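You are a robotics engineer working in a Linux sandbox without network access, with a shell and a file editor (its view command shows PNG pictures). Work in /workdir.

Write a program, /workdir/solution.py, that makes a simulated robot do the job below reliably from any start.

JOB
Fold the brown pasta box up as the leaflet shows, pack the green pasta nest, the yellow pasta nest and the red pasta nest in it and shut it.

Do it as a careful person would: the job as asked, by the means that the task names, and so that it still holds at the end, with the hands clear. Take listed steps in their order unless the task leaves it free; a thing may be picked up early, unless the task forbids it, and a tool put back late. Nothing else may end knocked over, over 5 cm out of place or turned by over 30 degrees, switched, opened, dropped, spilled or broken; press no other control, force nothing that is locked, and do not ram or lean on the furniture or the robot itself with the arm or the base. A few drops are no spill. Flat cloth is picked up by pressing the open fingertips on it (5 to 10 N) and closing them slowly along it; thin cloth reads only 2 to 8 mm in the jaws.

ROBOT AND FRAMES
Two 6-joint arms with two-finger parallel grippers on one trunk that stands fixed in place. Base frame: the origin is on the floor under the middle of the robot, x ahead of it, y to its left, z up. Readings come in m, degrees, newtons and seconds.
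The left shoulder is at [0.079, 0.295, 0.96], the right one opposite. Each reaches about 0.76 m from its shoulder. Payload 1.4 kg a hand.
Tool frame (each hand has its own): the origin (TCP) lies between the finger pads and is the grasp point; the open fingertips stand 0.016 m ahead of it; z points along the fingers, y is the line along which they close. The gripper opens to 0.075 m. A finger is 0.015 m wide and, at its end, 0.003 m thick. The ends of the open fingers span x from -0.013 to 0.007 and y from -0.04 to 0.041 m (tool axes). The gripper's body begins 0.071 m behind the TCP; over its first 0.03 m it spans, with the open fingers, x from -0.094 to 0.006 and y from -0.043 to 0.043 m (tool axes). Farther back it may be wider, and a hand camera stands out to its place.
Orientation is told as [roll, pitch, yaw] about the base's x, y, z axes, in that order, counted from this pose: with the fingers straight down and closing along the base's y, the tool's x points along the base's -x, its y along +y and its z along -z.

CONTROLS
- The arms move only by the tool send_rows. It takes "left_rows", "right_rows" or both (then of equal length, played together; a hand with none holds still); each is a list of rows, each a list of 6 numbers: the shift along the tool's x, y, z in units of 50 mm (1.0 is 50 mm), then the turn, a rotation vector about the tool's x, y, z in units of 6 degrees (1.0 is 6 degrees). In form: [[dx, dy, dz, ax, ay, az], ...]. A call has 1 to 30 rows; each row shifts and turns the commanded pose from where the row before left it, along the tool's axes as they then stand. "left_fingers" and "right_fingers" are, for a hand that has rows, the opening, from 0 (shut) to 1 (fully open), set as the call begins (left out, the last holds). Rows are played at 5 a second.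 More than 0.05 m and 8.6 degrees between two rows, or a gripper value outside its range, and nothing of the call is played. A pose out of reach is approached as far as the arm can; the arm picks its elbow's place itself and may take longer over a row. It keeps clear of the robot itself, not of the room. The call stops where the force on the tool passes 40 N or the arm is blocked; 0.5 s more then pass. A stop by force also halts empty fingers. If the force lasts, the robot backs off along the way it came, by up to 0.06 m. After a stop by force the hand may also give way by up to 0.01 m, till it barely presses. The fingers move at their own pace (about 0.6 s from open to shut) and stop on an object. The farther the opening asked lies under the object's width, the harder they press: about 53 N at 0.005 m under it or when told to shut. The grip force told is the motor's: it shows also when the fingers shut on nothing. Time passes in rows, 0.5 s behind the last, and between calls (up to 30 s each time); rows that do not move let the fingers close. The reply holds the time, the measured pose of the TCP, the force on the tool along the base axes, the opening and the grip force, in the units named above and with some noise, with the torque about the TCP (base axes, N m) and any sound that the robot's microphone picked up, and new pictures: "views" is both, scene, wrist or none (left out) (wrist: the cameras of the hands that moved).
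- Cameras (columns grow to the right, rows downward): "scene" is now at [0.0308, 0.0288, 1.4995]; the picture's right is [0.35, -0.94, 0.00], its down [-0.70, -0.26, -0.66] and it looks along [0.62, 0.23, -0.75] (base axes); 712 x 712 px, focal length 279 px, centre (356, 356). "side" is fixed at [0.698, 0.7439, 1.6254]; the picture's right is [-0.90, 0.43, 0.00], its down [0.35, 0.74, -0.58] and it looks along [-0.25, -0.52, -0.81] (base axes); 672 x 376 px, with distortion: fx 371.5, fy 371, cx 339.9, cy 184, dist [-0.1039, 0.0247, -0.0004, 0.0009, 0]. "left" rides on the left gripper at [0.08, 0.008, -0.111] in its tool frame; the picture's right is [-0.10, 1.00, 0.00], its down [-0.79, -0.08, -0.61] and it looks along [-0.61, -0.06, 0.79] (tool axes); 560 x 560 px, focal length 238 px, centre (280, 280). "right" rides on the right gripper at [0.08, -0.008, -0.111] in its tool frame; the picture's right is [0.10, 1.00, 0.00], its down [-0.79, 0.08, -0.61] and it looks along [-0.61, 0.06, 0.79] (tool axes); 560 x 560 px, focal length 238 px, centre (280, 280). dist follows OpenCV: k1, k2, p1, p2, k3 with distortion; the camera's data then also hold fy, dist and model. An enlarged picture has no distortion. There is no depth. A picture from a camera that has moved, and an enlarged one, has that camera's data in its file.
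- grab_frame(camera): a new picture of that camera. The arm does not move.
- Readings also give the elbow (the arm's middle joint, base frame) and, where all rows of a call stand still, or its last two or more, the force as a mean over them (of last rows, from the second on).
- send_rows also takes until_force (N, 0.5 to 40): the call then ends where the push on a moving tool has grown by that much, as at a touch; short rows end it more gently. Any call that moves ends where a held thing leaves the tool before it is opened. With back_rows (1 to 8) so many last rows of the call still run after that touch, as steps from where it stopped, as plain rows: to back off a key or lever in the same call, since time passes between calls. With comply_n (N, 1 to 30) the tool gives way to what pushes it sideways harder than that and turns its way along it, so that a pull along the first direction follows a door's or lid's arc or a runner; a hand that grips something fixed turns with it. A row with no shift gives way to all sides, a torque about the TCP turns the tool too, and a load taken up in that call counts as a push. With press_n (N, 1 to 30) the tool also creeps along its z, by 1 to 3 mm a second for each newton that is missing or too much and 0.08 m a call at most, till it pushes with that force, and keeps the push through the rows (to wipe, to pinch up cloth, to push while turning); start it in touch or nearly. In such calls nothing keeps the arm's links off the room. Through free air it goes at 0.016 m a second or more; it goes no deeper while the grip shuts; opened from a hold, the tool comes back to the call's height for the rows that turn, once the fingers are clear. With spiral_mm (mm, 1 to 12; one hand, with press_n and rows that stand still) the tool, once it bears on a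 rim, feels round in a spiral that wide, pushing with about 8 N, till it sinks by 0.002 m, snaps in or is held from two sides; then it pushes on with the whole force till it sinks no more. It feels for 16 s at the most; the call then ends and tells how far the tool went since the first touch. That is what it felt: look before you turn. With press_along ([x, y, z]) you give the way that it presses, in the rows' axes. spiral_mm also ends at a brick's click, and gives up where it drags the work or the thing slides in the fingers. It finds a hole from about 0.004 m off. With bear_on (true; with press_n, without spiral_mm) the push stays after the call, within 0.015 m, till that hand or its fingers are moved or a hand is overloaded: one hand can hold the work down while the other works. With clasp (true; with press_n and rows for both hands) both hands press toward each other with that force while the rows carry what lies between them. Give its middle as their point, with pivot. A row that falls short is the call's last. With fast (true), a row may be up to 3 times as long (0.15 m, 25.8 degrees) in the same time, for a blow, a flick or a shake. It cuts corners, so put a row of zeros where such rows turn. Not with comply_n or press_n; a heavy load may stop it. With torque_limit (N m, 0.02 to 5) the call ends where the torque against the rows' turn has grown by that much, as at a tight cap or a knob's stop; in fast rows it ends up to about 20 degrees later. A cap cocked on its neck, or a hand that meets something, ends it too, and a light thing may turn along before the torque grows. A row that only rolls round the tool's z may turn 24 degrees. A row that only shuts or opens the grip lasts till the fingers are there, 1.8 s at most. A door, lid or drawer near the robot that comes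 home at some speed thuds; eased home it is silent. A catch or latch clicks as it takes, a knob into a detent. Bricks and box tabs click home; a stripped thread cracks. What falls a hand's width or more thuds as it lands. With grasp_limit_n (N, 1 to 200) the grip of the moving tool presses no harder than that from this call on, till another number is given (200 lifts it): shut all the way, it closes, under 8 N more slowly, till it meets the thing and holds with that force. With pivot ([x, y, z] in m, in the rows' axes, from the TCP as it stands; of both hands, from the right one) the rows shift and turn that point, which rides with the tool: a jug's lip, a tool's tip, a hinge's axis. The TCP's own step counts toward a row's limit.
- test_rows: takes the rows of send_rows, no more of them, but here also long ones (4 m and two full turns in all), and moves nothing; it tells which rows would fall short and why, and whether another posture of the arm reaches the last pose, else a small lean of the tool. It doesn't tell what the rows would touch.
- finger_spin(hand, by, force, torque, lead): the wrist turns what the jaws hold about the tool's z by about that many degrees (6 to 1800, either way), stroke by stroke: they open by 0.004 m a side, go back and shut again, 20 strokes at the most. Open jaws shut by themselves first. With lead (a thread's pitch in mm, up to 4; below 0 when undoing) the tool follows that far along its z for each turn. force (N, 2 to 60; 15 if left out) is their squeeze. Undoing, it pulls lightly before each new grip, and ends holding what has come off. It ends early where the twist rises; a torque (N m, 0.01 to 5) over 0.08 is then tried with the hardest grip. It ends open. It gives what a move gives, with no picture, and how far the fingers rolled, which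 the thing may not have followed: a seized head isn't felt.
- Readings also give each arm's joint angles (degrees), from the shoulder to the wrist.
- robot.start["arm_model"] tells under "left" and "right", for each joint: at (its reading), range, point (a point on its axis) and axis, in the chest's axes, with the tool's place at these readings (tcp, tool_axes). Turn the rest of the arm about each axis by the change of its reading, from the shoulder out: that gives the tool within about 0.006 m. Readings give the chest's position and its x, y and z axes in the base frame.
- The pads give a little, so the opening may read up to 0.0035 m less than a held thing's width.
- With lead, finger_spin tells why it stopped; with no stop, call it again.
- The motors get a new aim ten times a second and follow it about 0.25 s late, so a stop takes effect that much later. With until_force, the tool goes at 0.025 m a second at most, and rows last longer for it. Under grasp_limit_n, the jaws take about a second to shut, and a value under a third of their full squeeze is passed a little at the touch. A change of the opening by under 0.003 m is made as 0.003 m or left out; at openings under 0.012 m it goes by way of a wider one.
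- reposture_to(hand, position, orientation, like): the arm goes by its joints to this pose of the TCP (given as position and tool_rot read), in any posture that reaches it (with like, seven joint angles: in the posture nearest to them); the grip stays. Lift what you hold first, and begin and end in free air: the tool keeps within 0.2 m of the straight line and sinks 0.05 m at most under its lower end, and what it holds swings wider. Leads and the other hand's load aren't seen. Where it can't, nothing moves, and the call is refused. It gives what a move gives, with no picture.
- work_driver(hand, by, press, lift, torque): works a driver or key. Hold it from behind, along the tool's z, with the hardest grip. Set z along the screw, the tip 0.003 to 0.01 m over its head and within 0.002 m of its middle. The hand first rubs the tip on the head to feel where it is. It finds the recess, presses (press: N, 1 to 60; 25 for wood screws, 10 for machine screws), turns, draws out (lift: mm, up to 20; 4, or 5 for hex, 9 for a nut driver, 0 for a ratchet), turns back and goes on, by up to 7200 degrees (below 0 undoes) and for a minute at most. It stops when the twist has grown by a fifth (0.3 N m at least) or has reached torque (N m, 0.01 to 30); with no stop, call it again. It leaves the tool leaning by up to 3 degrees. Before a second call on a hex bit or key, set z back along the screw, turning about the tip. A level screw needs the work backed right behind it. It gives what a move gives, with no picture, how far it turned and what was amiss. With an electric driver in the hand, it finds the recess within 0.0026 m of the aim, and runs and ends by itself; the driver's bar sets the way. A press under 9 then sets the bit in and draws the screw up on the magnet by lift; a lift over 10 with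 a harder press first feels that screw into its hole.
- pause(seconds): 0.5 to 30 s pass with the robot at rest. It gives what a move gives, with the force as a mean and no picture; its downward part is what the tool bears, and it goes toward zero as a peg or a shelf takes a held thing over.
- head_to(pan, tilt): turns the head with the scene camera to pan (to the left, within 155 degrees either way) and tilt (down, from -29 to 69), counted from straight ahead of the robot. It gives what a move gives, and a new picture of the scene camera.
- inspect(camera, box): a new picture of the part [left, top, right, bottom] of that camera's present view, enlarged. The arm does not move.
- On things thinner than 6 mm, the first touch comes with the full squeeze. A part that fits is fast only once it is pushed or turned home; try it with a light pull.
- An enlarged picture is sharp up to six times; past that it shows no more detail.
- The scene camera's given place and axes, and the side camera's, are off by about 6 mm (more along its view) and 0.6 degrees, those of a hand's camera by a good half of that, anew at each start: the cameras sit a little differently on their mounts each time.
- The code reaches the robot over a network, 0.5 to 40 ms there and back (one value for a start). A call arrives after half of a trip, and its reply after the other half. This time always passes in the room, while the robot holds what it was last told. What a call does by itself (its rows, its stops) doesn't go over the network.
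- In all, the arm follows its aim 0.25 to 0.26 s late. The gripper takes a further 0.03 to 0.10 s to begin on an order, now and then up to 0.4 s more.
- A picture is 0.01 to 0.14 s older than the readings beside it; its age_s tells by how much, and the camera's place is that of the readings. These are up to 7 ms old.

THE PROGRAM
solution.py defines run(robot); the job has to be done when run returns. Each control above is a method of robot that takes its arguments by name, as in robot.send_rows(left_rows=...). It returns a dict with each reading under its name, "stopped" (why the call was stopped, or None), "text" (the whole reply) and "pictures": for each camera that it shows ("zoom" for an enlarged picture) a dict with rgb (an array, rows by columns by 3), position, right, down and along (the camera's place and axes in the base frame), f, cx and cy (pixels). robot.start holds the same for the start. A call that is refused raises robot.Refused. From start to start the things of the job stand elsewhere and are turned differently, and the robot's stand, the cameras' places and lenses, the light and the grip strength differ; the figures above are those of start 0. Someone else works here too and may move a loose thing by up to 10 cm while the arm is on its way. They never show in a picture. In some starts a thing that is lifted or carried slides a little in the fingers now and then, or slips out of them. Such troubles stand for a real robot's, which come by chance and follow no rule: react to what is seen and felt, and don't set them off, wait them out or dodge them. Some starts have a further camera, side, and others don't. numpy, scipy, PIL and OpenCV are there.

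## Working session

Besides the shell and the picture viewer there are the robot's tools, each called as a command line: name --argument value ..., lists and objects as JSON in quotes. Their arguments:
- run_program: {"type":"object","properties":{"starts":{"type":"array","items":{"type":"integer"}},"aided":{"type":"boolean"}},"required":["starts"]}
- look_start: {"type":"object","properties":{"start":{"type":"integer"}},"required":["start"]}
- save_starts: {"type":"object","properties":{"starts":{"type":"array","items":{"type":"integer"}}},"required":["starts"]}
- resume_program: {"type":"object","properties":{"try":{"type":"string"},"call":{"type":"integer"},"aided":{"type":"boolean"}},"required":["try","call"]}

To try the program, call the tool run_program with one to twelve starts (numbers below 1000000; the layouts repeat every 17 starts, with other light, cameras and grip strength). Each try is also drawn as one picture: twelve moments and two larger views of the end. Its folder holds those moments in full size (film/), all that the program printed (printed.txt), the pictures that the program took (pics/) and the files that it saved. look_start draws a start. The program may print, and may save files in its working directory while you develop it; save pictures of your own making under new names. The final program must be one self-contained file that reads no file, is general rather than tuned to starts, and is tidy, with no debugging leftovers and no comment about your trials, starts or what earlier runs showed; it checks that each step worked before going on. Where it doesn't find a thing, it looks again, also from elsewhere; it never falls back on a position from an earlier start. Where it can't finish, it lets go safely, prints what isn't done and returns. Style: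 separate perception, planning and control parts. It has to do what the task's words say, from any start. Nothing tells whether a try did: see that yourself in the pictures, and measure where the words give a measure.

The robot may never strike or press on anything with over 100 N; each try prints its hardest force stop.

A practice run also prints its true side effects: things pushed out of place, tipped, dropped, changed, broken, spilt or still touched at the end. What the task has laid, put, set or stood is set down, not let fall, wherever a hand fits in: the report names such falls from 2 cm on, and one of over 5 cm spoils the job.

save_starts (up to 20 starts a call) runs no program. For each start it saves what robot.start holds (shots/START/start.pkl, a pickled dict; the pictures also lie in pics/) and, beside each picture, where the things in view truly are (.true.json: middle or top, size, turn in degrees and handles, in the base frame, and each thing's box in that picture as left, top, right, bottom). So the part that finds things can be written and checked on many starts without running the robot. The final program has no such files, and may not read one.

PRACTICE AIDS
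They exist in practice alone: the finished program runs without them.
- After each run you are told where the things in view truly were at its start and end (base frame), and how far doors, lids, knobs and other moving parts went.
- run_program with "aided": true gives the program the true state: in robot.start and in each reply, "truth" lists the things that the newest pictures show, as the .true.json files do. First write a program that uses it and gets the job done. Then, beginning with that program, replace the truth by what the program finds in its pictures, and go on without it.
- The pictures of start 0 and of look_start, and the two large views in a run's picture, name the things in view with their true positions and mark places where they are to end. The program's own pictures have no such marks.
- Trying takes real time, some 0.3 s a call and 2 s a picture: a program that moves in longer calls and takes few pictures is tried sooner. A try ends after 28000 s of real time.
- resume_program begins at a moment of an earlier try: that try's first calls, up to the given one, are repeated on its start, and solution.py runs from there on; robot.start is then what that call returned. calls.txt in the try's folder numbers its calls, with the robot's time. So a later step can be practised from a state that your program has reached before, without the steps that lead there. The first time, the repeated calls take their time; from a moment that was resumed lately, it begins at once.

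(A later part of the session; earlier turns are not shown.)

```bash
cd /workdir; sed -n '/== 15/,$p' runs/072_start0/log.txt | cut -c1-150 | head -40; sed -n '/== 13/,/== 14/p' runs/072_start0/log.txt | cut -c1-200 | head -30; for s in 16 7 13; do sed -n '/== 15/,/LOOK/p' runs/072_start$s/log.txt | cut -c1-150; done; cat src/e_plan.py
```

```text
== 15 packing the red nest t=167 mem=495
  PLAN slide:l1.3 z(6,-74,-67)x(10,1,-0) 429,174 45
     slide
    nest off [ 4.  -3.  16.8]
     . 87 l -79,-258,12 F-1,2,3 R7 || 
     . 88 l -78,-258,25 F-1,3,2 R5 || 
  LOOK #92 t=185 q=0.47 l3/0.40 r14/0.50 @429,174,45 err 0.0,0.0,0.1 [] cpu 2:  stale lf rf F T I
  NESTS #95 red 699,6,758 err -1,-1,0; yellow -0,37 err -0,0,-0; green 42,-15 err -0,-0,-0;
  PLAN slide:l1.2 z(6,-74,-67)x(10,1,-0) 429,174 45
     slide
    nest off [ 5.  -2.  16.8]
     . 98 l -72,-241,12 F-0,2,2 R6 || 
     . 99 l -72,-240,25 F-1,2,1 R8 || 
  LOOK #103 t=203 q=0.48 l3/0.39 r15/0.51 @429,174,45 err 0.0,-0.0,0.1 [] cpu 1:  stale lf rf F T I
  NESTS #106 red 690,4,758 err -1,-1,0; yellow -0,37 err -0,0,-0; green 42,-15 err -0,-0,-0;
  PLAN slide:l1.1 z(5,-69,-72)x(10,1,-0) 429,174 45
     slide
    nest off [ 3.  -0.  16.8]
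     . 109 l -70,-282,37 F-4,6,-1 R8 || 
     . 110 l -69,-281,49 F-1,3,2 R6 || 
  LOOK #114 t=221 q=0.47 l4/0.40 r14/0.50 @429,174,45 err 0.0,-0.0,0.1 [] cpu 2:  stale lf rf F T I
  NESTS #117 red 585,-72,758 err -1,-1,0; yellow -0,37 err -0,0,-0; green 42,-15 err -0,-0,-0;
  PLAN carry:r0.3 z(44,-11,-89)x(-9,2,-5)
     carry
    nest off [ 1.   2.  16.8]
     . 120 r -66,-284,24 F1,-0,-3 R5 g75 || 
     . 121 r -65,-284,22 F-0,-0,-1 R1 g50 || 
     . 122 r -45,-17,76 F-1,-0,0 R3 g50 || 
     . 123 r -46,-17,19 F2,-0,-6 R9 g50 || 
     . 124 r -48,-18,14 F1,-0,-2 R3 g63 || 
     . 125 r -46,-17,55 F-2,-0,4 R2 g63 || 
  LOOK #129 t=248 q=0.47 l3/0.40 r14/0.50 @429,174,45 err 0.1,0.0,0.1 [] cpu 2:  stale lf rf F T I
  NESTS #132 yellow -0,37 err -0,0,-0; green 42,-15 err -0,-0,-0; red -49,-18 err -1,-1,-0;
DONE t=248 cpu=43 mem=530
== 13 packing the green nest t=73 mem=441
  PLAN carry:r0.7 z(64,3,-77)x(-8,-0,-6)
     carry
    nest off [ 1.   0.  16.8]
     . 45 r -104,-300,24 F3,-0,-3 R2 g75 || @429,174,45
     . 46 r -104,-300,23 F1,0,-1 R1 g50 || 
   STOP 47 stopped in row 9 (right hand): the held thing left the tool; the commanded pose is now the
     . 47 r -69,-235,77 F0,0,0 R2 g38 || 
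  resync ['-0.1,0.0,0.0,-0.2,0.5,0.1', '0.2,0.3,-0.2,-0.4,0.5,0.5'] > ['0.1,0.0,-0.1,-0.1,0.5,0.2', '0.1,0.3,-0.2,-0.3,0.3,0.4'] set() 1.5s
  LOOK #53 t=112 q=0.48 l3/0.41 r14/0.50 @429,174,45 err 0.0,-0.1,0.1 [] cpu 2:  stale lf rf F T I
  NESTS #54 red 705,8,758 err -1,-0,0; yellow 637,-50,758 err -1,-1,0; green 562,-92,758 err 0,-1,0;
  PLAN carry:l0.6 z(-4,-64,-77)x(0,8,-6)
     carry
    nest off [ 11.  -11.   16.8]
     . 57 l -96,-281,25 F0,-2,-3 R2 g75 || 
     . 58 l -94,-283,25 F0,-1,-2 R6 g52 || 
     . 59 l 46,-19,76 F-0,0,1 R4 g52 || 
     . 60 l 45,-15,15 F0,-2,-4 R2 g52 || 
     . 61 l 44,-15,15 F0,-2,-4 R2 g63 || 
     . 62 l 47,-18,58 F-0,1,3 R4 g63 || 
  LOOK #66 t=138 q=0.48 l4/0.40 r14/0.50 @429,174,45 err 0.0,-0.0,0.1 [] cpu 2:  stale lf rf F T I
  NESTS #69 red 705,8,758 err -1,-0,0; yellow 637,-50,758 err -1,-1,0; green 42,-15 err -0,-0,-0;
== 14 packing the yellow nest t=138 mem=489
== 15 packing the red nest t=148 mem=512
  PLAN slide:l1.6 z(5,-79,-62)x(10,1,-0) 430,180 46
     slide
    nest off [ 4.  -1.  16.8]
     . 76 l -99,-315,36 F-3,6,-2 R4 || 
     . 77 l -99,-315,48 F-1,2,1 R6 || 
  LOOK #81 t=169 q=0.48 l3/0.37 r12/0.49 @430,180,46 err 0.0,-0.1,0.0 [] cpu 1:  stale lf rf F T I
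== 15 packing the red nest t=139 mem=489
  PLAN slide:r1.2 z(55,-42,-72)x(6,8,-0) 455,139 45
     slide
    nest off [ 0.  -6.  16.8]
     . 74 r -101,-280,27 F-3,1,-2 R5 || 
     . 75 r -104,-281,41 F4,-1,-4 R3 || 
  LOOK #79 t=157 q=0.47 l2/0.40 r12/0.48 @455,139,45 err 0.1,-0.1,0.0 [] cpu 2:  stale L lf rf F T I
== 15 packing the red nest t=142 mem=497
  PLAN slide:l1.2 z(14,-68,-72)x(10,2,-0) 388,201 45
     slide
    nest off [ 5.   1.  16.8]
     . 75 l -41,-286,33 F-4,5,-1 R5 || 
     . 76 l -41,-287,43 F-2,3,3 R3 || 
  LOOK #80 t=160 q=0.49 l3/0.34 r7/0.46 @388,201,45 err -0.0,-0.1,0.1 [] cpu 2:  stale lf F T I


# ======================================================================================
# Planning: ways for the hands
# ======================================================================================

LEAD_IN = 13.0
COUNTER = -0.7 * np.array([1, 1, 0])


def spread(count, most):
    return np.unique(np.linspace(0, count - 1, most).round().astype(int))


class Stroke:
    """One of the choices for one arm: its tool poses, and the force that a spot of the hand exerts at each."""

    def __init__(self, arm, choices, index, cost):
        self.arm, self.hand, self.cost = arm, arm.hand, cost
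        self.tools, self.spot, self.forces = choices.tools[index], choices.spots[index], choices.forces[index]
        self.gap, self.boxes, self.entry = choices.gap, choices.boxes, choices.entry
        self.manner, self.after, self.strain = choices.manner, choices.after, choices.strain
        self.joints, self.points = arm.solve(self.tools), place(self.tools, self.spot)

    def aims(self, load=1.0, shift=(0, 0, 0), extra=(0, 0, 0)):
        return self.arm.aim(self.arm.solve(pose(shift) @ self.tools), self.forces * load + extra, self.spot)

    def outline(self):
        """Balls round the arm and the hand, both where they are and where the motors aim."""
        some, outset = spread(len(self.tools), 5), self.arm.solve(pose(LEAD_IN * self.entry) @ self.tools[0])
        aims = np.vstack([self.arm.aim(outset), self.aims()[some], self.aims(extra=self.strain)[-1]])
        balls = np.vstack([*self.arm.outline(np.vstack([outset, self.joints[some]]), self.gap), *self.arm.told_outline(aims, self.gap)])
        return balls[np.unique((balls / 14).round(), axis=0, return_index=True)[1]]


class Choices:
    """Many ways to do the same thing: tools (m, n, 4, 4), spots (m, 3), forces (m, n, 3), dislike (m).

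    The box is in the given shapes along the way, the fingers may touch the named panels, and they come in from entry.
    """

    def __init__(self, tools, spots, forces, gap, dislike, boxes, touched, entry):
        self.tools, self.gap, self.boxes, self.touched, self.entry = tools, gap, boxes, touched, entry
        self.spots = np.broadcast_to(spots, (len(tools), 3))
        self.forces = np.broadcast_to(np.array(forces, float), tools.shape[:2] + (3,))
        self.dislike = np.broadcast_to(dislike, len(tools))
        self.manner, self.after, self.joints, self.strain = 'hold', {}, {}, np.zeros(3)

    def meant(self, manner, after=()):
        """Notes in what manner the stroke is to be made, and the angles that it should leave behind."""
        self.manner, self.after = manner, dict(after)
        return self

    def against(self, stroke):
        """The same holds, strained against the stroke's push, and disliked by the moment with which it would turn the box."""
        levers = stroke.points - (self.tools[:, -1, :3, 3] + rotate(self.tools[:, -1, :3, :3], self.spots))[:, None]
        holds = copy.copy(self)
        holds.strain = max(COUNTER * stroke.forces, key=np.linalg.norm)
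        holds.dislike = self.dislike + shortfall(-np.abs(np.cross(levers, stroke.forces)[..., 2]).max(1), -1000, -250)
        return holds


def shortfall(have, least, ample):
    """Nothing where there is ample room, 1 at the least that will do, and endless below that."""
    return np.where(have < least, np.inf, np.maximum((ample - have) / (ample - least), 0) ** 2)


def cost_of(plan):
    return sum(stroke.cost for stroke in plan) if plan else np.inf


class Planner:
    """Picks, from the ways to do a thing, those that the arms reach with room to spare.

    After failures it is less strict about which is best, so that it does not pick the same one again.
    """

    def __init__(self, arms, table):
        self.arms, self.table, self.nests, self.failures = arms, table, [], 0

    @property
    def low(self):
        return self.table.low + self.nests

    def room(self, arm, q, gap):
        """How near the arm comes to the platform or a tall thing, and all but its fingers to the table."""
        balls = arm.outline(q, gap)
        palm = carry(arm.tool(q), PALM)
        return np.minimum(clearance(balls, [PLATFORM] + self.table.tall), (palm[..., 2] - palm[..., 3]).min(-1) - self.table.height + 10)

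    def box_room(self, tools, gap, box, touched=()):
        """How near the hand comes to the box and low things, but for its fingers and the panels that they are to touch."""
        reach = tools[..., :3, 3].reshape(-1, 3)
        blocks = {name: block for name, block in [*box.blocks().items(), *enumerate(self.low)]
                  if name == 'base' or block.distance(reach).min() < 200}
        fingers = carry(tools, hand_balls(gap)[:-len(PALM)])
        room = [clearance(fingers, [block]) + (14 if name in touched else 0) for name, block in blocks.items()]
        return np.minimum(np.min(room, 0), clearance(carry(tools, PALM), blocks.values()) - 3)

    def strokes(self, choices, hand, most=1, beside=None):
        """The best of the choices for a hand, best first, clear of the balls beside."""
        arm, gap = self.arms[hand], choices.gap
        some = spread(choices.tools.shape[1], 7)
        if hand not in choices.joints:
            choices.joints[hand] = arm.solve(np.hstack([pose(LEAD_IN * choices.entry) @ choices.tools[:, :1], choices.tools[:, some]]))
        q, forces = choices.joints[hand], np.insert(choices.forces[:, some], 0, 0, 1)
        forces[:, -1] += choices.strain
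        cost = choices.dislike + shortfall(arm.chain.margin(q).min(1), 4, 16)
        cost += min(self.failures, 3) * np.random.default_rng(self.failures).random(len(cost))
        cost[np.abs(np.diff(q, axis=1)).max((1, 2), initial=0) > 2] = np.inf
        order = np.argsort(cost)[:np.isfinite(cost).sum()]
        if beside is not None and len(order):
            order = order[apart(carry(choices.tools[order, -1], rough_hand(gap)), beside) > 10]
        found, size = [], 170 // len(some)
        for first in range(0, len(order), size):
            batch = order[first:first + size]
            limit = sorted(found)[most - 1][0] if len(found) >= most else np.inf
            if cost[batch[0]] >= limit:
                break
            aims = arm.aim(q[batch], forces[batch], choices.spots[batch][:, None])
            told = arm.told_outline(aims, gap)
            room = np.minimum(self.room(arm, q[batch], gap), clearance(told, [PLATFORM]))
            total = cost[batch] + shortfall(arm.chain.margin(aims).min(1), 1, 6) + shortfall(room.min(1), 12, 30)
            if beside is not None:
                total += shortfall(np.minimum(apart(arm.outline(q[batch], gap), beside), apart(told, beside) - 2).min(1), 10, 32)
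            for step in some:
                left = total < limit
                if left.any():
                    room = self.box_room(choices.tools[batch[left], step], gap, choices.boxes[step], choices.touched)
                    total[left] += shortfall(room, 1.5, 7) / 2
            found += [(c, i) for c, i in zip(total, batch) if c < limit]
        return [Stroke(arm, choices, i, c) for c, i in sorted(found)[:most]]

    def single(self, choices, hands=HANDS, beside=None):
        return min((s for hand in hands for s in self.strokes(choices, hand, 1, beside)), key=lambda s: s.cost, default=None)

    def pair(self, holds, works):
        """The best strokes for one hand to hold while the other does the works, one after the other.

        Where no plain hold leaves room for all of them, the later ones are left to another plan.
        """
        best, plan = np.inf, None
        options = {hand: [] for hand in HANDS}
        for hand, work in itertools.product(HANDS, works):
            options[hand].append(all(options[hand]) and self.strokes(work, hand, 24))
        tries = [(len(works), rank) for rank in (0, 5, 13, 23)] + [(1, rank) for rank in (0, 1, 2, 4, 7, 11, 16) if len(works) > 1]
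        for (count, rank), hand in itertools.product(tries, HANDS):
            if not all(options[hand][:count]) or rank >= max(map(len, options[hand][:count])):
                continue
            chosen = [strokes[min(rank, len(strokes) - 1)] for strokes in options[hand][:count]]
            if cost_of(chosen) >= best - 0.3 - (count < len(works)):
                continue
            if hold := self.single(holds.against(chosen[0]), [other(hand)], np.vstack([stroke.outline() for stroke in chosen])):
                chosen += itertools.takewhile(bool, (self.single(work, [hand], hold.outline()) for work in works[count:]))
                if len(chosen) < len(works):
                    hold.cost += 1.5 if holds.manner == 'hold' else np.inf
                if cost_of([hold] + chosen) < best:
                    best, plan = cost_of([hold] + chosen), [hold] + chosen
        return plan

    def plan(self, box, ways):
        """The best strokes for the ways: a hold and some works for the other hand, or one work alone."""
        holds, *works = ways(box)
        if holds is not None:
            return self.pair(holds, works)
        stroke = self.single(works[0])
        return stroke and [stroke]

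    def standing_room(self, box, frames):
        """How much room the box would have at each of the frames, to the table's edge and to the things on it."""
        things = [block for block in self.low + self.table.tall + [PLATFORM] if block.distance(box.frame[:3, 3] + 9 * Z) > 50]
        rim = place(inverse(box.frame), box.rim())
        overhang = np.select([np.arange(len(rim)) < len(PANELS['base'].rim), rim[:, 2] < 12], [-25, 5], np.inf)
        points = place(frames, rim)
        return np.min([(overhang - self.table.top.distance(points)).min(-1), *(block.distance(points).min(-1) for block in things)], 0)

    def placing(self, box, ways, good, steps=(40, 40, 15)):
        """The plan for the ways at the best place for the box, and a stroke that brings it toward there if it stands elsewhere.

        No place is taken to be better than one with a plan of good cost. If none will do, it looks in finer steps.
        """
        plan, move = self.plan(box, ways), None
        if (best := cost_of(plan)) < good + 0.7:
            return plan, move
        places = np.transpose(grid(range(-7, 8), range(-7, 8), range(-9, 10) if handles(box) else [0])) * steps
        frames = pose(places * [1, 1, 0]) @ box.frame @ pose(rotation=turn(Z, places[:, 2]))
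        least = min(self.standing_room(box, box.frame), 12) - 1
        free = np.concatenate([self.standing_room(box, part) for part in np.array_split(frames, 25)]) > least
        places, frames = places[free], frames[free]
        pairs = KDTree(places / steps).query_pairs(1.1, np.inf, output_type='ndarray').T
        lengths = np.linalg.norm((places[pairs[0]] - places[pairs[1]]) / (200, 200, 60), axis=1)
        start = np.abs(places).sum(1).argmin()
        efforts, before = dijkstra(csr_matrix((lengths, pairs), (len(places),) * 2), False, start, True)
        shapes = [box] + [choices.boxes[-1] for choices in ways(box) if choices]
        for goal in np.argsort(efforts)[1:]:
< truncated lines 274-286 >
... """A stroke that takes the box straight to one of the frames, of which the first are the most welcome."""
        best, found = np.inf, None
        for rank, frame in enumerate(frames):
            passed = np.array([between(box.frame, frame, share) for share in np.linspace(0, 1, 13)])
            if min(rank, 1) + rank / 4 < best and self.standing_room(box, passed).min() > least:
                for stroke in filter(None, map(self.single, moving_ways([box.at(each) for each in passed[::2]]))):
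                    if min(rank, 1) + rank / 4 + stroke.cost < best:
                        best, found = min(rank, 1) + rank / 4 + stroke.cost, stroke
        return found

    def remoteness(self, point):
        """How far the point lies from the nearer shoulder, seen from above."""
        return min(np.linalg.norm((point - arm.chain.points[0])[:2]) for arm in self.arms.values())

    def depots(self, foot, box):
        """The best flat and free places (x, y, z, dislike) to which a remote nest can be drawn."""
        def room(points):
            return min(thing.distance(points + 12 * Z).min() for thing in things)

        things, found = self.table.tall + self.nests + list(box.blocks().values()), []
        for ahead, aside in zip(*grid(*[range(-180, 181, 20)] * 2)):
            point = foot + (ahead, aside, 0)
            if self.remoteness(point) > self.remoteness(foot) - 25 or self.table.top.distance(point) > -50:
                continue
            floors = {self.table.floor(point + rotate(turn(Z, angle), 34 * X)) for angle in range(0, 360, 45)}
            point[2] = max(floors)
            if len(floors) == 1 and point[2] < foot[2] + 3 and room(point) > 55 and room(np.linspace(foot, point, 9)[1:]) > NEST_RADIUS:
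                found.append((*point, max(self.remoteness(point) - 560, 0) / 40 + np.hypot(ahead, aside) / 200 + (foot[2] - point[2]) / 5))
        return sorted(found, key=lambda end: end[3])[:12:2]

    def lookouts(self, hand, box, count, beside):
        """Postures, as unlike each other as can be, from which the hand's camera sees much of the flat blank."""
        arm, random = self.arms[hand], np.random.default_rng(1)
        lean, heading, spin = random.uniform((0, -130, -180), (42, 130, 180), (3000, 3)).T
        tips = place(box.frame, random.uniform((-170, -220, 65), (170, 320, 110), (3000, 3)))
        tools = held_at(tips, turn(Z, heading) @ turn(Y, -lean) @ turn(Z, spin) @ DOWN, TIP * Z)
        seen = place(inverse(tools @ arm.camera), box.rim())
        inside = (np.abs(seen[..., :2] + [0, 0.3] * seen[..., 2:]) < [0.95, 0.65] * seen[..., 2:]).all(-1)
        q = arm.solve(tools)
        q = q[(inside.mean(1) > 0.5) & (arm.chain.margin(q) > 10)]
        q = q[(self.room(arm, q, FULL_GAP) > 50) & (apart(arm.outline(q, FULL_GAP), beside) > 50)]
        if len(q) < count:
            raise Trouble(f'the {hand} hand cannot look at the box')
        chosen = [np.argmin(np.linalg.norm(q - q.mean(0), axis=1))]
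        while len(chosen) < count:
            chosen.append(np.argmax(cdist(q / q.std(0), q[chosen] / q.std(0)).min(1)))
        return q[chosen][np.argsort(q[chosen, 5])]

    def route(self, hand, start, goal, gap, box, beside, wide=18):
        """Joint angles that lead from start to goal, clear of everything and of the balls beside."""
        arm = self.arms[hand]

        def room(q):
            tools = arm.tool(q)
            fingers = carry(tools, hand_balls(gap))
            both = np.concatenate([arm.outline(q, gap), arm.told_outline(arm.aim(q), gap)], -2)
            card = np.minimum(self.box_room(tools, gap, box), (fingers[..., 2] - fingers[..., 3]).min(-1) - self.table.height)
            return np.array([card, self.room(arm, q, gap) - 6, apart(both, beside) - 8, clearance(both, [PLATFORM]) - 8, 4 * arm.chain.margin(q)])

        def clear(a, b):
            count = int(np.abs(b - a).max() / 0.04) + 3
            q = np.linspace(a, b, count)
            tips = place(arm.tool(q), (0, 0, TIP))
            need = np.min([least + wide / 60 * np.linalg.norm(tips - end, axis=1) for end, least in ends], 0)
            return np.all(room(q) >= np.minimum(need, wide))

        def raised(q, by):
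            return arm.solve(pose(by) @ arm.tool(q))

        if room(goal[None])[1:].min() < -4:
            return None
        ends = [(place(arm.tool(q), (0, 0, TIP)), np.minimum(room(q[None]), 6) - 2) for q in (start, goal)]
        if clear(start, goal):
            return np.array([start, goal])
        random = np.random.default_rng(0)
        trees = [[[start]], [[goal]]]
        for attempt in range(120):
            side = attempt % 2
            stem = trees[side][-1 if attempt < 8 else random.integers(len(trees[side]))]
            if attempt < 6:
                q = raised(stem[-1], 40 * Z)
            elif attempt < 8:
                q = np.r_[stem[-1][0], arm.REST[1:]]
            elif random.random() < 0.5:
                q = raised(stem[-1], random.normal(0, 35, 3) + 40 * Z - 30 * arm.tool(stem[-1])[:3, 2])
            else:
                q = stem[-1] + random.uniform(0.2, 1) * (arm.REST - stem[-1]) * (random.random(6) < 0.7)
            if clear(stem[-1], q):
                trees[side].append(stem + [q])
                for branch in sorted(trees[1 - side], key=lambda b: len(b) + np.abs(b[-1] - q).max())[:5]:
                    if clear(q, branch[-1]):
                        way = stem + [q] + branch[::-1]
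                        return np.array(way[::-1] if side else way)
        return self.route(hand, start, goal, gap, box, beside, wide / 2) if wide > 5 else None


def other(hand):
    return HANDS[1 - HANDS.index(hand)]


# ======================================================================================
# Planning: ways to hold and fold card
# ======================================================================================

CORNERS = np.array([(x, y, TIP) for x in (6, -4) for y in (2.5, -2.5)])
KNUCKLES = np.array([(x, y, -12.0) for x in (6, -34) for y in (7, -7)])
DOWN = np.diag([-1.0, 1, -1])


def grid(*values):
    """Each combination of the values, as one array for each."""
    return [np.array(column, float) for column in zip(*itertools.product(*values))]


def slanted(ahead, lean, tilt, spin):
    """Tool rotations with the fingers down, leant toward ahead, tilted across it and spun from it."""
    across = np.cross(ahead, Z)
    return turn(across, lean) @ turn(ahead, tilt) @ turn(Z, spin) @ pointing(-Z, ahead)


def foremost(rotations, ways):
    """The corner of the shut fingertips that leads in a direction."""
    return CORNERS[np.argmax(rotate(np.swapaxes(rotations, -1, -2), ways) @ CORNERS.T, 1)]


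def pressing(boxes, name, points, force):
    """Ways to hold the box still, with the shut fingertips on a panel that lies flat: points (x, y, dislike)."""
    index, lean, heading, spin = grid(range(len(points)), (5, 17, 29, 40), range(-120, 121, 30), range(-135, 136, 45))
    points = np.array(points, float)[index.astype(int)]
    rotations = turn(Z, heading) @ turn(Y, -lean) @ turn(Z, spin) @ DOWN
    spots = foremost(rotations, -Z)
    frames = np.array([box.panel(name) for box in boxes])
    tips = place(frames, np.c_[points[:, :2], np.full(len(points), CARD * (frames[-1, 2, 2] > 0))])
    tools = held_at(np.swapaxes(tips, 0, 1), rotations[:, None], spots[:, None])
    lying = [name for name in PANELS if boxes[-1].panel(name)[2, 2] > 0.97]
    return Choices(tools, spots, force, 0, points[:, 2] + (lean / 55) ** 2, boxes, [name] + lying, Z)


def pushing(boxes, name, points, depths, lifts, inward, leans, touched):
    """Ways to fold with the shut fingers against a panel's edge, at points (x, y, dislike) of it.

    The fingertips reach past the edge by depths, and push with lifts across the panel and with inward along it.
    Where they can't reach past it, only a finger's flat face finds a hold, with its whole end on the table.
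    """
    panel = PANELS[name]
    frames = np.array([box.panel(name) for box in boxes])
    outward, across = rotate(frames[:, :3, :3], panel.outward), frames[:, :3, 2]
    ahead = unit(np.cross(rotate(frames[0, :3, :3], panel.axis), Z))
    tilts, spins = (range(-36, 37, 12), (-90, -60, -20, 20, 60, 90)) if np.any(depths) else ([0], (-90, 90))
    index, lean, tilt, spin = grid(range(len(points)), list(leans), tilts, spins)
    points = np.array(points, float)[index.astype(int)]
    rotations = slanted(ahead, lean, tilt, spin)
    leant = turn(np.cross(ahead, Z), lean)
    spots = foremost(rotations, rotate(leant, ahead - 0.05 * Z))
    fingers = rotate(leant, -Z)[:, None]
    past = np.where(dot(fingers, across)[..., None] < 0, fingers, -outward) * np.reshape(depths, (-1, 1))
    edges = np.swapaxes(place(frames, np.c_[points[:, :2], np.zeros(len(points))]), 0, 1)
    forces = across * np.reshape(lifts, (-1, 1)) - outward * np.reshape(inward, (-1, 1))
    raised = rotate(rotations, spots - foremost(rotations, -Z))[:, 2]
    dislike = points[:, 2] + np.array([leans[value] for value in lean]) + (tilt / 50) ** 2 + 0.3 * cosd(spin)
    dislike[raised > max(0.7, np.min(depths) / 2)] = np.inf
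    return Choices(held_at(edges + past, rotations[:, None], spots[:, None]), spots, forces, 0, dislike, boxes, touched, -ahead)


def sweeping(boxes, name, point, height, forces, slack):
    """Ways to turn an upright panel, with the shut fingertips low on its outer face.

    Higher up, the fingers may stand out toward the panel by the slack of each step at the most.
    """
    frames = np.array([box.panel(name) for box in boxes])
    across = unit(frames[:, :3, 2] * [1, 1, 0])
    turned = np.degrees(np.unwrap(np.arctan2(across[:, 1], across[:, 0])))
    lean, heading, spin, follow = grid((4, 14, 24), range(-180, 180, 40), range(-180, 180, 20), (0, 0.5, 1))
    spins = spin[:, None] + follow[:, None] * (turned - turned[0])
    rotations = (turn(Z, heading) @ turn(Y, -lean))[:, None] @ turn(Z, spins) @ DOWN
    middle = CORNERS.mean(0)
    ways = rotate(np.swapaxes(rotations, -1, -2), across)
    low = (ways @ (CORNERS - middle).T).max(-1)
    high = (ways @ (KNUCKLES - middle).T).max(-1)
    tips = place(frames, (*point, 0)) - across * np.maximum(low, high)[..., None]
    tips[..., 2] = boxes[0].frame[2, 3] + height + 5 * sind(lean)[:, None]
    dislike = (lean / 45) ** 2 + follow / 8 + shortfall(1 - ((high - low) / slack).max(1), 0, 1)
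    forces = across * np.reshape(forces, (-1, 1))
    return Choices(held_at(tips, rotations, middle), middle, forces, 0, dislike, boxes, [name], -across[0])


def rolling(boxes, path, forces, gap, touched):
    """Ways for the leading fingertip of the open hand to follow a path of points, with the fingers upright."""
    across, ahead = boxes[0].frame[:3, :2].T
    along, tilt, spin = grid((-20, 0, 20), range(-36, 37, 9), (-90, 90))
    rotations = slanted(ahead, 0 * tilt, tilt, spin)
    spots = foremost(rotations, -Z)
    spots[:, 1] = np.sign(rotations[:, :, 1] @ ahead) * (gap / 2 + 1.25)
    tips = path + along[:, None, None] * across
    return Choices(held_at(tips, rotations[:, None], spots[:, None]), spots, forces, gap, (tilt / 45) ** 2 + np.abs(along) / 100,
                   boxes, touched, -ahead)


def pinching(boxes, name, thickness, gap, forces=(0, 0, 0)):
    """Ways to hold a panel by its faces, with the fingers over its edge. The forces act at its foot."""
    panel = PANELS[name]
    along, tilt, flip = grid((-30, 0, 30), range(-45, 46, 9), (1, -1))
    fingers = rotate(turn(Z, tilt), -panel.outward)
    points = panel.crease + 38 * panel.outward + along[:, None] * panel.axis + (thickness - CARD) / 2 * Z
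    grips = pose(points, pointing(fingers, flip[:, None] * np.cross(fingers, Z)))
    tools = np.array([box.panel(name) for box in boxes]) @ grips[:, None]
    return Choices(tools, 42 * Z, forces, gap, (tilt / 50) ** 2 + np.abs(along) / 150, boxes, family(name), Z)


def lugging(boxes, name, thickness):
    """Ways to hold a standing wall upright, and bring the box along by it."""
    choices = pinching([box.folded({name: 90}) for box in boxes], name, thickness, 44)
    return choices.meant('lug', {name: max(boxes[0].angles[name], 78)})


def tracing(boxes, path, leans, forces, way, touched, alongs=(0,), extras=None, spins=(-90, -70, 70, 90)):
    """Ways for a fingertip to follow a path (y, z) in the box's frame, with the fingers leant toward way * y."""
    frame, extras = boxes[0].frame, extras or {0: 0}
    ahead = frame[:3, 1] * way
    along, extra, tilt, spin = grid(alongs, list(extras), range(-36, 37, 12), spins)
    rotations = slanted(ahead, extra[:, None] + np.array(leans, float), tilt[:, None], spin[:, None])
    spots = foremost(rotations[:, len(path) // 2], ahead - 0.3 * Z)
    tips = place(frame, np.insert(np.array(path, float), 0, 0, 1)) + along[:, None, None] * frame[:3, 0]
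    tools = held_at(tips, rotations, spots[:, None])
    tools[..., 2, 3] += np.maximum(0, frame[2, 3] + 2 - place(tools, CORNERS)[..., 2].min(-1))
    dislike = np.abs(along) / 100 + np.array([extras[value] for value in extra]) + (tilt / 50) ** 2 + 0.3 * cosd(spin)
    forces = np.insert(np.array(forces, float), 0, 0, 1) @ frame[:3, :3].T
    return Choices(tools, spots, forces, 0, dislike, boxes, touched, -ahead)


def carrying(box, start, ends):
    """Ways to lift a nest, level, from its foot at start over the box's walls to one of the ends (x, y, z, dislike)."""
    index, lean, heading, veer = grid(range(len(ends)), (0, 12, 20, 27, 34, 40, 46), range(-104, 105, 8), range(-60, 61, 20))
    ends, shares = np.array(ends, float)[index.astype(int)], np.array([0, 0, 1 / 4, 2 / 4, 3 / 4, 1, 1])
    feet = start + shares[:, None] * (ends[:, None, :3] - start)
    feet[:, 1:-1, 2] = box.frame[2, 3] + WALL + 16
    rotations, spot = turn(Z, heading[:, None] + veer[:, None] * shares) @ turn(Y, -lean)[:, None] @ DOWN, 12 * Z
    tools = held_at(feet + (10 + lean / 15)[:, None, None] * Z, rotations, spot)
    dislike = ends[:, 3] + (lean / 50) ** 2 + np.abs(veer) / 200
    return Choices(tools, spot, np.zeros(3), 2 * NEST_RADIUS + 9, dislike, [box] * len(shares), ['base'], Z)


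def dragging(box, start, ends):
    """Ways to draw a nest from start to one of the ends (x, y, z, dislike), with the shut fingertips pressed lightly on its top."""
    index, lean, heading, spin = grid(range(len(ends)), range(40, 69, 4), range(-64, 65, 6), (-90, -55, 55, 90))
    ends, shares = np.array(ends, float)[index.astype(int)], np.linspace(0, 1, 5)
    rotations = turn(Z, heading) @ turn(Y, -lean) @ turn(Z, spin) @ DOWN
    spots, way = foremost(rotations, -Z), ends[:, None, :3] - start
    tools = held_at(start + NEST_HEIGHT * Z + shares[:, None] * way - 5 * unit(way), rotations[:, None], spots[:, None])
    forces = np.c_[[0, 1.5, 1.5, 1.5, 1.5]] * unit(way) - 4 * Z
    return Choices(tools, spots, forces, 0, ends[:, 3] + (lean / 70) ** 2, [box] * len(shares), [], Z)
```

```bash
cd /workdir; cat src/d_vision.py src/d_y_eyes.py; free -m; nproc
```

```text
# ======================================================================================
# Perception: edges in a picture
# ======================================================================================

WAYS = 12
BRIGHTNESS, TINT, HUE = np.array([(0.4, 0.5, 0.1), (-0.7, 1.7, -1.0), (-1.6, 2.6, -1.0)], 'f4')


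def edge_maps(rgb):
    """For each of some directions, how clearly a sharp edge runs that way at each pixel (0 to 1). The soft rim of a shadow does not count."""
    logs = np.log(rgb.astype('f4') + 12)
    channels = np.dstack([logs @ BRIGHTNESS, logs @ TINT])
    v, u = np.mgrid[-8:9, -8:9]
    slopes = []
    for angle in np.arange(WAYS) * 180 / WAYS:
        along, across = u * cosd(angle) + v * sind(angle), v * cosd(angle) - u * sind(angle)
        sharp, soft = (across * np.exp(-along ** 2 / 24 - across ** 2 / width) for width in (2.4, 16))
        kernel = sharp - soft * (sharp * across).sum() / (soft * across).sum()
        slopes.append(cv2.filter2D(channels, -1, kernel, borderType=cv2.BORDER_REPLICATE))
    slopes = np.square(slopes)
    grain = np.median(slopes[:, ::8, ::8][:, logs[::8, ::8, 0] > 4.6], (0, 1)) + 1e-4
    energy = slopes @ (1 / grain).astype('f4')
    return energy / (cv2.dilate(energy.max(0), np.ones((5, 5))) + 40)


class View:
    """A picture, the pose of its camera and what of it the robot hides."""

    def __init__(self, picture, frame, balls):
        self.rgb, self.frame = picture['rgb'], frame
        self.f, self.centre = picture['f'], np.array([picture['cx'], picture['cy']]) - 0.5
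        self.open = np.zeros(self.rgb.shape[:2], 'u1')
        self.open[4:-4, 4:-4] = 1
        depths = (balls[:, :3] - frame[:3, 3]) @ frame[:3, 2]
        for ball, depth in zip(balls[depths > 2 * balls[:, 3]], depths[depths > 2 * balls[:, 3]]):
            radius = self.f * ball[3] * np.linalg.norm(ball[:3] - frame[:3, 3]) / depth ** 2
            cv2.circle(self.open, self.project(ball[:3]).round().astype(int).tolist(), int(radius) + 5, 0, -1)

    @property
    @functools.lru_cache(3)
    def edges(self):
        return edge_maps(self.rgb)

    def project(self, points):
        local = (points - self.frame[:3, 3]) @ self.frame[:3, :3]
        return self.f * local[..., :2] / np.maximum(local[..., 2:], 1) + self.centre

    def rates(self, points):
        """How the points' pixels move as the points move: (n, 2, 3)."""
        local = (points - self.frame[:3, 3]) @ self.frame[:3, :3]
        depth = np.maximum(local[:, 2], 1)[:, None, None]
        return self.f / depth * (self.frame[:3, :2].T - local[:, :2, None] / depth * self.frame[:3, 2])

    def cells(self, pixels):
        """Row and column of each pixel, those outside the picture at its border."""
        return tuple(np.clip(pixels[..., i] + 0.5, 0, self.open.shape[1 - i] - 1).astype(int) for i in (1, 0))

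    def shows(self, points):
        return (self.open[self.cells(self.project(points))] > 0) & ~PLATFORM.hides(self.frame[:3, 3], points)

    @functools.lru_cache(6)
    def evidence(self, slack):
        """For each direction and pixel, what speaks for (above 0) or against an edge within slack pixels."""
        disc = cv2.getStructuringElement(cv2.MORPH_ELLIPSE, (2 * slack + 1,) * 2)
        spread = np.array([cv2.GaussianBlur(cv2.dilate(edges, disc), (0, 0), 0.3 + slack / 2) for edges in self.edges])
        return (spread - 0.7 * spread.mean(0) - 0.15) * self.open

    def support(self, starts, ends, slack):
        """The evidence for short pieces of edge, by their length in pixels."""
        starts, ends = self.project(starts), self.project(ends)
        runs = ends - starts
        lengths = np.minimum(np.hypot(runs[..., 0], runs[..., 1]), 12)
        return self.evidence(slack)[(way_of(runs), *self.cells((starts + ends) / 2))] * lengths


def way_of(runs):
    return np.round(np.arctan2(runs[..., 1], runs[..., 0]) * (WAYS / np.pi)).astype(int) % WAYS


# ======================================================================================
# Perception: the box
# ======================================================================================

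NAMES = list(PANELS)


def family(name):
    """A panel and all that hangs on it."""
    return [name] + [member for child, panel in PANELS.items() if panel.parent == name for member in family(child)]


class Outline:
    """Short pieces of the blank's cut edges and creases."""

    STEP = 6.0

    def __init__(self):
        flat, rows = Box(np.eye(4)).blocks(), []
        slots = [rectangle(x, x + 34, -72.5, -68)[::-1] for x in (-67, 33)]
        for index, (name, panel) in enumerate(PANELS.items()):
            children = [flat[child] for child in PANELS if PANELS[child].parent == name]
            for ring in [panel.outline] + slots * (name == 'base'):
                for a, b in zip(np.array(ring), np.roll(ring, -1, 0)):
                    count = max(1, round(np.linalg.norm(b - a) / self.STEP))
                    run = np.r_[b - a, 0] / count
                    for middle in np.r_[a, CARD / 2] + run * (np.arange(count)[:, None] + 0.5):
                        crease = panel.parent is not None and flat[panel.parent].distance(middle) < 0.1
                        if name == 'inner wall' and middle[1] < -177 and 33 < abs(middle[0]) < 67:
                            middle[1] -= 3
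                        if all(child.distance(middle) > 0.1 for child in children):
                            for face in (-1,) if crease else (1,) if ring is not panel.outline else (-1, 1):
                                rows.append([index, crease, *middle + face * (CARD / 2 + 0.1) * Z + 0.1 * unit(np.cross(run, Z)), *run])
        rows = np.array(rows)
        self.panels, self.creases, self.middles, self.runs = rows[:, 0].astype(int), rows[:, 1] > 0, rows[:, 2:5], rows[:, 5:]
        self.carried = np.array([[member in family(name) for name in NAMES] for member in NAMES])

    def placed(self, box):
        """The middles of all pieces, and half their runs."""
        frames = np.array([box.panel(name) for name in NAMES])[self.panels]
        return rotate(frames[:, :3, :3], self.middles) + frames[:, :3, 3], rotate(frames[:, :3, :3], self.runs) / 2

    def seen(self, view, box):
        """The pieces that are in sight: their panels, their middles and half their runs."""
        middles, halves = self.placed(box)
        sharp = np.array([box.angles[name] > 20 for name in NAMES])[self.panels]
        keep = np.flatnonzero((sharp | ~self.creases) & view.shows(middles))
        for block in box.blocks().values():
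            keep = keep[~block.hides(view.frame[:3, 3], middles[keep])]
        return self.panels[keep], middles[keep], halves[keep]


OUTLINE = Outline()


def likeness(view, box, slack=1):
    """How well the picture bears the box out."""
    _, middles, halves = OUTLINE.seen(view, box)
    return view.support(middles - halves, middles + halves, slack).sum()


def silhouette(view, box):
    mask = np.zeros(view.open.shape, 'u1')
    for name, panel in PANELS.items():
        corners = view.project(place(box.panel(name), np.insert(panel.outline, 2, CARD / 2, 1)))
        cv2.fillConvexPoly(mask, corners.round().astype('i4'), 1)
    return mask * view.open


def card_map(view, box):
    """From 1 where a pixel has the hue of the box to -1 where it is as far from that as the table's. It is 0 in deep shade."""
    logs, mask = cv2.blur(np.log(view.rgb.astype('f4') + 12), (5, 5)), silhouette(view, box)
    hues, light = logs @ HUE, logs @ BRIGHTNESS
    around = (cv2.dilate(mask, np.ones((61, 61))) - mask) * view.open
    if not mask.any() or not around.any():
        return 0 * hues
    card, table = np.median(hues[mask > 0]), np.median(hues[around > 0])
    lit = np.clip((light - np.median(light[mask > 0]) + 0.5) / 0.3, 0, 1)
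    return np.clip(2 - 4 * np.abs(hues - card) / max(abs(table - card), 0.1), -1, 1) * lit


def agreement(view, box, names=NAMES):
    """The mean evidence along the edges of the named panels, and how many pixels of them are in sight."""
    panels, middles, halves = OUTLINE.seen(view, box)
    mine = np.isin(panels, [NAMES.index(name) for name in names])
    starts, ends = (middles - halves)[mine], (middles + halves)[mine]
    length = np.minimum(np.linalg.norm(view.project(ends) - view.project(starts), axis=1), 12).sum()
    return view.support(starts, ends, 1).sum() / (length + 20), length


def search_place(view, box, shift, swivel, step, count=3):
    """The likeliest places for the box within a shift and a swivel, tried step mm apart."""
    _, middles, halves = OUTLINE.seen(view, box)
    some = np.random.default_rng(0).permutation(len(middles))[:260]
    centre = middles.mean(0) * [1, 1, 0] if len(middles) else box.frame[:3, 3]
    slack = int(np.clip(0.7 * step * view.f / np.linalg.norm(centre + box.frame[2, 3] * Z - view.frame[:3, 3]), 1, 12))
    ahead, aside = grid(*[np.arange(-(shift // step), shift // step + 1) * step] * 2)
    shifts = np.c_[ahead, aside, 0 * ahead][np.hypot(ahead, aside) <= shift]
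    found = []
    for angle in np.linspace(-swivel, swivel, 2 * int(np.ceil(3 * swivel / step)) + 1):
        turned = swing(centre, Z, angle)
        points, half = (place(turned, middles[some]) + shifts[:, None]).astype('f4'), halves[some] @ turned[:3, :3].T
        scores = view.support(points - half, points + half, slack).sum(1)
        found.append((scores.max(), angle, pose(shifts[scores.argmax()]) @ turned @ box.frame))
    chosen = []
    for _, angle, frame in sorted(found, key=lambda entry: -entry[0]):
        if all(abs(angle - taken) > step for taken, _ in chosen):
            chosen.append((angle, frame))
    return [box.at(frame) for _, frame in chosen[:count]]


def probe(view, box, offsets, names):
    """For each piece in sight: the edges across it, its length, and how it moves across with the box's pose and the named creases."""
    panels, middles, halves = OUTLINE.seen(view, box)
    if len(middles) < 10:
        return np.zeros((0, len(offsets))), np.zeros(0), np.zeros((0, 6 + len(names)))
    rates = view.rates(middles)
    runs = 2 * rotate(rates, halves)
    across = unit(runs[:, ::-1] * [1, -1])
    pixels = (view.project(middles)[:, None] + offsets[:, None] * across[:, None]).astype('f4')
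    rows = np.clip(pixels[..., 1], 0, len(view.rgb) - 1) + (way_of(runs) * len(view.rgb))[:, None].astype('f4')
    profiles = cv2.remap(view.edges.reshape(-1, len(view.rgb[0])), pixels[..., 0], rows, cv2.INTER_LINEAR) ** 2 * view.open[view.cells(pixels)]
    pulls = (across[:, None] @ rates)[:, 0]
    slopes = [pulls @ box.frame[:3, :3], np.cross(middles - box.frame[:3, 3], pulls) @ box.frame[:3, :3]]
    for name in names:
        frame, panel = box.panel(name), PANELS[name]
        levers = np.cross(middles - place(frame, panel.crease), pulls) @ rotate(frame[:3, :3], panel.axis)
        slopes.append((levers * OUTLINE.carried[panels, NAMES.index(name)])[:, None])
    return profiles, np.linalg.norm(runs, axis=1), np.hstack(slopes)


def refine(views, box, loose, widths=(4, 2.5, 1.5, 1.2), bends=None):
    """Draws the box's edges onto those of the pictures.

    The box may move by about loose (mm and degrees, along and about its axes) and its creases by about bends.
    Gives the box and how sure its pose is, as an information matrix.
    """
    bends = bends or {}
    spread = np.r_[loose[:3], np.radians([*loose[3:], *bends.values()])]
    moved = np.zeros(len(spread))
    for width in widths:
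        offsets, step = np.arange(-3 * width - 2, 3 * width + 2.1, 0.5), np.zeros(len(spread))
        profiles, lengths, slopes = map(np.concatenate, zip(*(probe(view, box, offsets, bends) for view in views)))
        for _ in range(6):
            weights = profiles * np.exp(-0.5 * ((offsets - (slopes @ step)[:, None]) / width) ** 2)
            mass = weights.sum(1) + 1e-9
            trust = mass / (mass + 0.25) * np.minimum(lengths / 12, 1) / width ** 2
            normal = (slopes.T * trust) @ slopes
            step = np.linalg.solve(normal + np.diag(spread ** -2), (slopes.T * trust) @ (weights @ offsets / mass) - moved / spread ** 2)
        moved += step
        angles = {name: box.angles[name] + change for name, change in zip(bends, np.degrees(step[6:]))}
        box = box.at(box.frame @ twist(step[:6])).folded(angles)
    return box, normal[:6, :6]


def search_angles(views, box, names, count=4):
    """The likeliest shapes for the box as a chain of creases is folded. Of three, the middle one matters little."""
    if len(names) == 3:
        return [shape for middle in (30, 55, 80) for shape in search_angles(views, box.folded({names[1]: middle}), names[::2], 2)]
    flat, angles = box.folded(dict.fromkeys(names, 0)), np.arange(0, 105, 2.0)
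    mine = np.flatnonzero(OUTLINE.carried[OUTLINE.panels, NAMES.index(names[0])])
    mine = np.random.default_rng(0).permutation(mine)[:200]
    middles, halves = (part[mine] for part in OUTLINE.placed(flat))
    ends = np.stack([middles - halves, middles + halves])
    for name in reversed(names):
        frame, panel = flat.panel(name), PANELS[name]
        moves = swing(place(frame, panel.crease), rotate(frame[:3, :3], panel.axis), angles)
        moved = place(moves, ends.reshape(-1, 3)).reshape(-1, *ends.shape)
        ends = np.where(OUTLINE.carried[OUTLINE.panels[mine], NAMES.index(name), None], moved, ends)
    scores = sum(view.support(ends[..., 0, :, :], ends[..., 1, :, :], 2 * len(names)).sum(-1) for view in views)
    peaks = np.argwhere(scores == maximum_filter(scores, 7))
    return [box.folded(dict(zip(names, angles[peak]))) for peak in sorted(peaks, key=lambda peak: -scores[tuple(peak)])[:count]]


ON_TABLE = (8, 8, 0.5, 0.2, 0.2, 3)
PINNED = (0.3, 0.3, 0.3, 0.1, 0.1, 0.1)


def locate(view, box, shift, swivel, loose=ON_TABLE):
    """The box where the picture shows it, within a shift and a swivel of where it is expected. A raised lid may sway."""
    sways, bends = ((0, -4, 4), {'back wall': 3, 'lid': 3}) if box.angles['back wall'] > 20 else ((0,), {})
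    shapes = bent(box, ['back wall'], box.angles['back wall'] + np.array(sways))
    guesses = [box] + [guess for shape in shapes for guess in search_place(view, shape, shift, swivel, max(3, shift / 14), 2)]
    return max((refine([view], guess, loose, (4.5, 3, 2, 1.3), bends)[0] for guess in guesses), key=lambda fit: likeness(view, fit))


def aligned(view, box):
    """The pose of the view's camera as the box shows it, if that is plain to see."""
    seen = locate(view, box, 21, 2, (8, 8, 8, 0.5, 0.5, 1))
    return box.frame @ inverse(seen.frame) @ view.frame if agreement(view, seen)[0] > 0.25 else view.frame


def follow(views, box, worked):
    """Finds the folds of a box that is about as expected, but for the worked creases, which are given in chains."""
    def fitted(guess, bends):
        return refine(views, guess, PINNED, (3, 2, 1.3), bends)[0]

    def merit(fit):
        surprise = sum(abs(fit.angles[name] - box.angles[name]) for name in NAMES)
        return sum(likeness(view, fit) + (card * silhouette(view, fit)).sum() / 30 for view, card in zip(views, cards)) - surprise

    cards = [card_map(view, box) for view in views]
    for names in worked:
        box = max((fitted(guess, dict.fromkeys(names, 4)) for guess in [box] + search_angles(views, box, names)), key=merit)
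    return fitted(box, {name: 2.5 for name in NAMES if box.angles[name] != 0})


# ======================================================================================
# Perception: where to look
# ======================================================================================

HEAD_POSES = [(3, 56), (40, 56), (-35, 56), (3, 35)]
CREASES = [('front wall', 'wall top', 'inner wall'), ('back wall', 'lid'), *((name,) for name in NAMES[6:])]


class Eyes:
    """Takes the pictures, with the cameras' true poses as far as they are known."""

    def __init__(self, rig):
        self.rig, self.error, self.picture = rig, np.zeros(6), None
        self.skews = {hand: np.eye(4) for hand in HANDS}

    def _from_head(self, picture):
        return View(picture, camera_pose(picture) @ twist(self.error), np.vstack([self.rig.outline(hand) for hand in HANDS]))

    def turn(self, pan, tilt):
        self.rig.reply = self.rig.robot.head_to(pan=pan, tilt=tilt)
        self.picture = self.rig.reply['pictures']['scene']

    def whole(self):
        """What the head saw when it was last turned."""
        return self._from_head(self.picture)

    def _enlarged(self, camera, whole, points, margin):
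        pixels = whole.project(np.vstack([points + margin * way for way in (X, Y, -X, -Y)]))
        size = np.array(whole.open.shape[::-1])
        half = np.clip(np.ptp(pixels, axis=0).max() / 2, size.min() / 12, size.min() / 2)
        middle = np.clip((pixels.min(0) + pixels.max(0)) / 2, half, size - half)
        part = np.r_[middle - half, middle + half].round().astype(int).tolist()
        return self.rig.robot.inspect(camera=camera, box=part)['pictures']['zoom']

    def zoom(self, points, margin):
        """A new picture from the head, enlarged to the points and a margin round them."""
        return self._from_head(self._enlarged('scene', self.whole(), points, margin))

    def _from_hand(self, hand, picture):
        rig = self.rig
        fingers = carry(rig.tool(hand), hand_balls(rig.gap(hand))[:-6])
        return View(picture, rig.arms[hand].eye(rig.read(hand), rig.aims[hand]), fingers)

    def from_hand(self, hand):
        return self._from_hand(hand, self.rig.robot.grab_frame(camera=hand)['pictures'][hand])

    def watch(self, hand, box):
        """An enlarged picture of the box from a hand that stands afar, where its camera's pose is off by about the same each time."""
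        view = self._from_hand(hand, self._enlarged(hand, self._from_hand(hand, self.rig.robot.start['pictures'][hand]), box.rim(), 24))
        read, view.frame = view.frame, view.frame @ self.skews[hand]
        view.frame = aligned(view, box)
        self.skews[hand] = inverse(read) @ view.frame
        return view

    def sight_blank(self, box):
        """A close look at the flat blank, which lies about where the box does."""
        sighting = Sighting(self.zoom(box.rim(), 45))
        guesses = [box] + search_place(sighting.view, box, 24, 6, 3, 2)
        return sighting, sighting.fit(guesses, (20, 20, 12, 1.2, 1.2, 5), [(9, 6, 4, 2.5, 1.5, 1.2), (4, 2.5, 1.5, 1.2)])

    def find_blank(self):
        """Looks for the flat blank on a table in front of the robot, and leaves the head turned toward it."""
        for height, (pan, tilt) in itertools.product((750, 700, 800), HEAD_POSES):
            self.turn(pan, tilt)
            view = self.whole()
            guesses = search_place(view, Box(pose(rotate(turn(Z, pan), (420, 50, height)))), 280, 180, 14)
            box = max((refine([view], guess, (20, 20, 6, 0.6, 0.6, 5))[0] for guess in guesses), key=lambda fit: likeness(view, fit))
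            sighting, box = self.sight_blank(box)
            if sighting.quality > 0.2:
                return sighting, box.at(level(box.frame))
        raise Trouble('the blank is not to be seen')

    def find_box(self, box, worked, usual):
        """The box, and how well the head's picture agrees. If it agrees worse than usual, the search is made ever wider."""
        best, found = 0.13, None
        for shift, swivel, creases in ((24, 8, worked), (130, 35, CREASES), (260, 180, worked)):
            fit = locate(view := self.zoom(box.rim(), shift), box, shift, swivel)
            if shift > 24:
                fit = locate(view := self.zoom(fit.rim(), 24), fit, 9, 3)
            fit = fit.at(level(fit.frame, box.frame[2, 3]))
            fit = follow([view] + [self.watch(hand, fit) for hand in HANDS], fit, creases)
            fit = refine([view], fit, ON_TABLE, (2, 1.3))[0]
            if (quality := agreement(view, fit)[0]) > 1.15 * best:
                best, found = quality, fit.at(level(fit.frame, box.frame[2, 3]))
            if found and best > 0.7 * usual:
                break
        if found is None:
            raise Trouble('the box is not to be seen')
        return found, best

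    def find_lid(self, hand, box):
        """The box as a hand sees it from close by, where its lid may be some degrees off."""
        view = self.from_hand(hand)
        guesses = bent(box, ['lid'], box.angles['lid'] + np.arange(-6, 10, 3))
        fits = [refine([view], guess, (3, 3, 3, 0.5, 0.5, 1), (7, 4, 2.5, 1.5), {'lid': 4, 'flap': 3})[0] for guess in guesses]
        seen = max(fits, key=lambda fit: likeness(view, fit))
        return seen if agreement(view, seen, family('lid'))[0] > 0.15 else box

    def find_nests(self, table, box, hints):
        """The feet of the nests by colour, looked for round the hints and then all over the table."""
        tiles = [np.array([ahead, aside, table.height]) for ahead in (350, 650) for aside in (-50, 250, -350)]
        found = {}
        for centre, reach in hints + [(tile, 200) for tile in tiles]:
            view = self.zoom(centre[None], reach)
            found = nests_in(view, table, box, centre, reach) | found
            if len(found) == len(NEST_HUES):
                break
        return found
               total        used        free      shared  buff/cache   available
Mem:            3984         324        3663          13         224        3659
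Swap:              0           0           0
2
```

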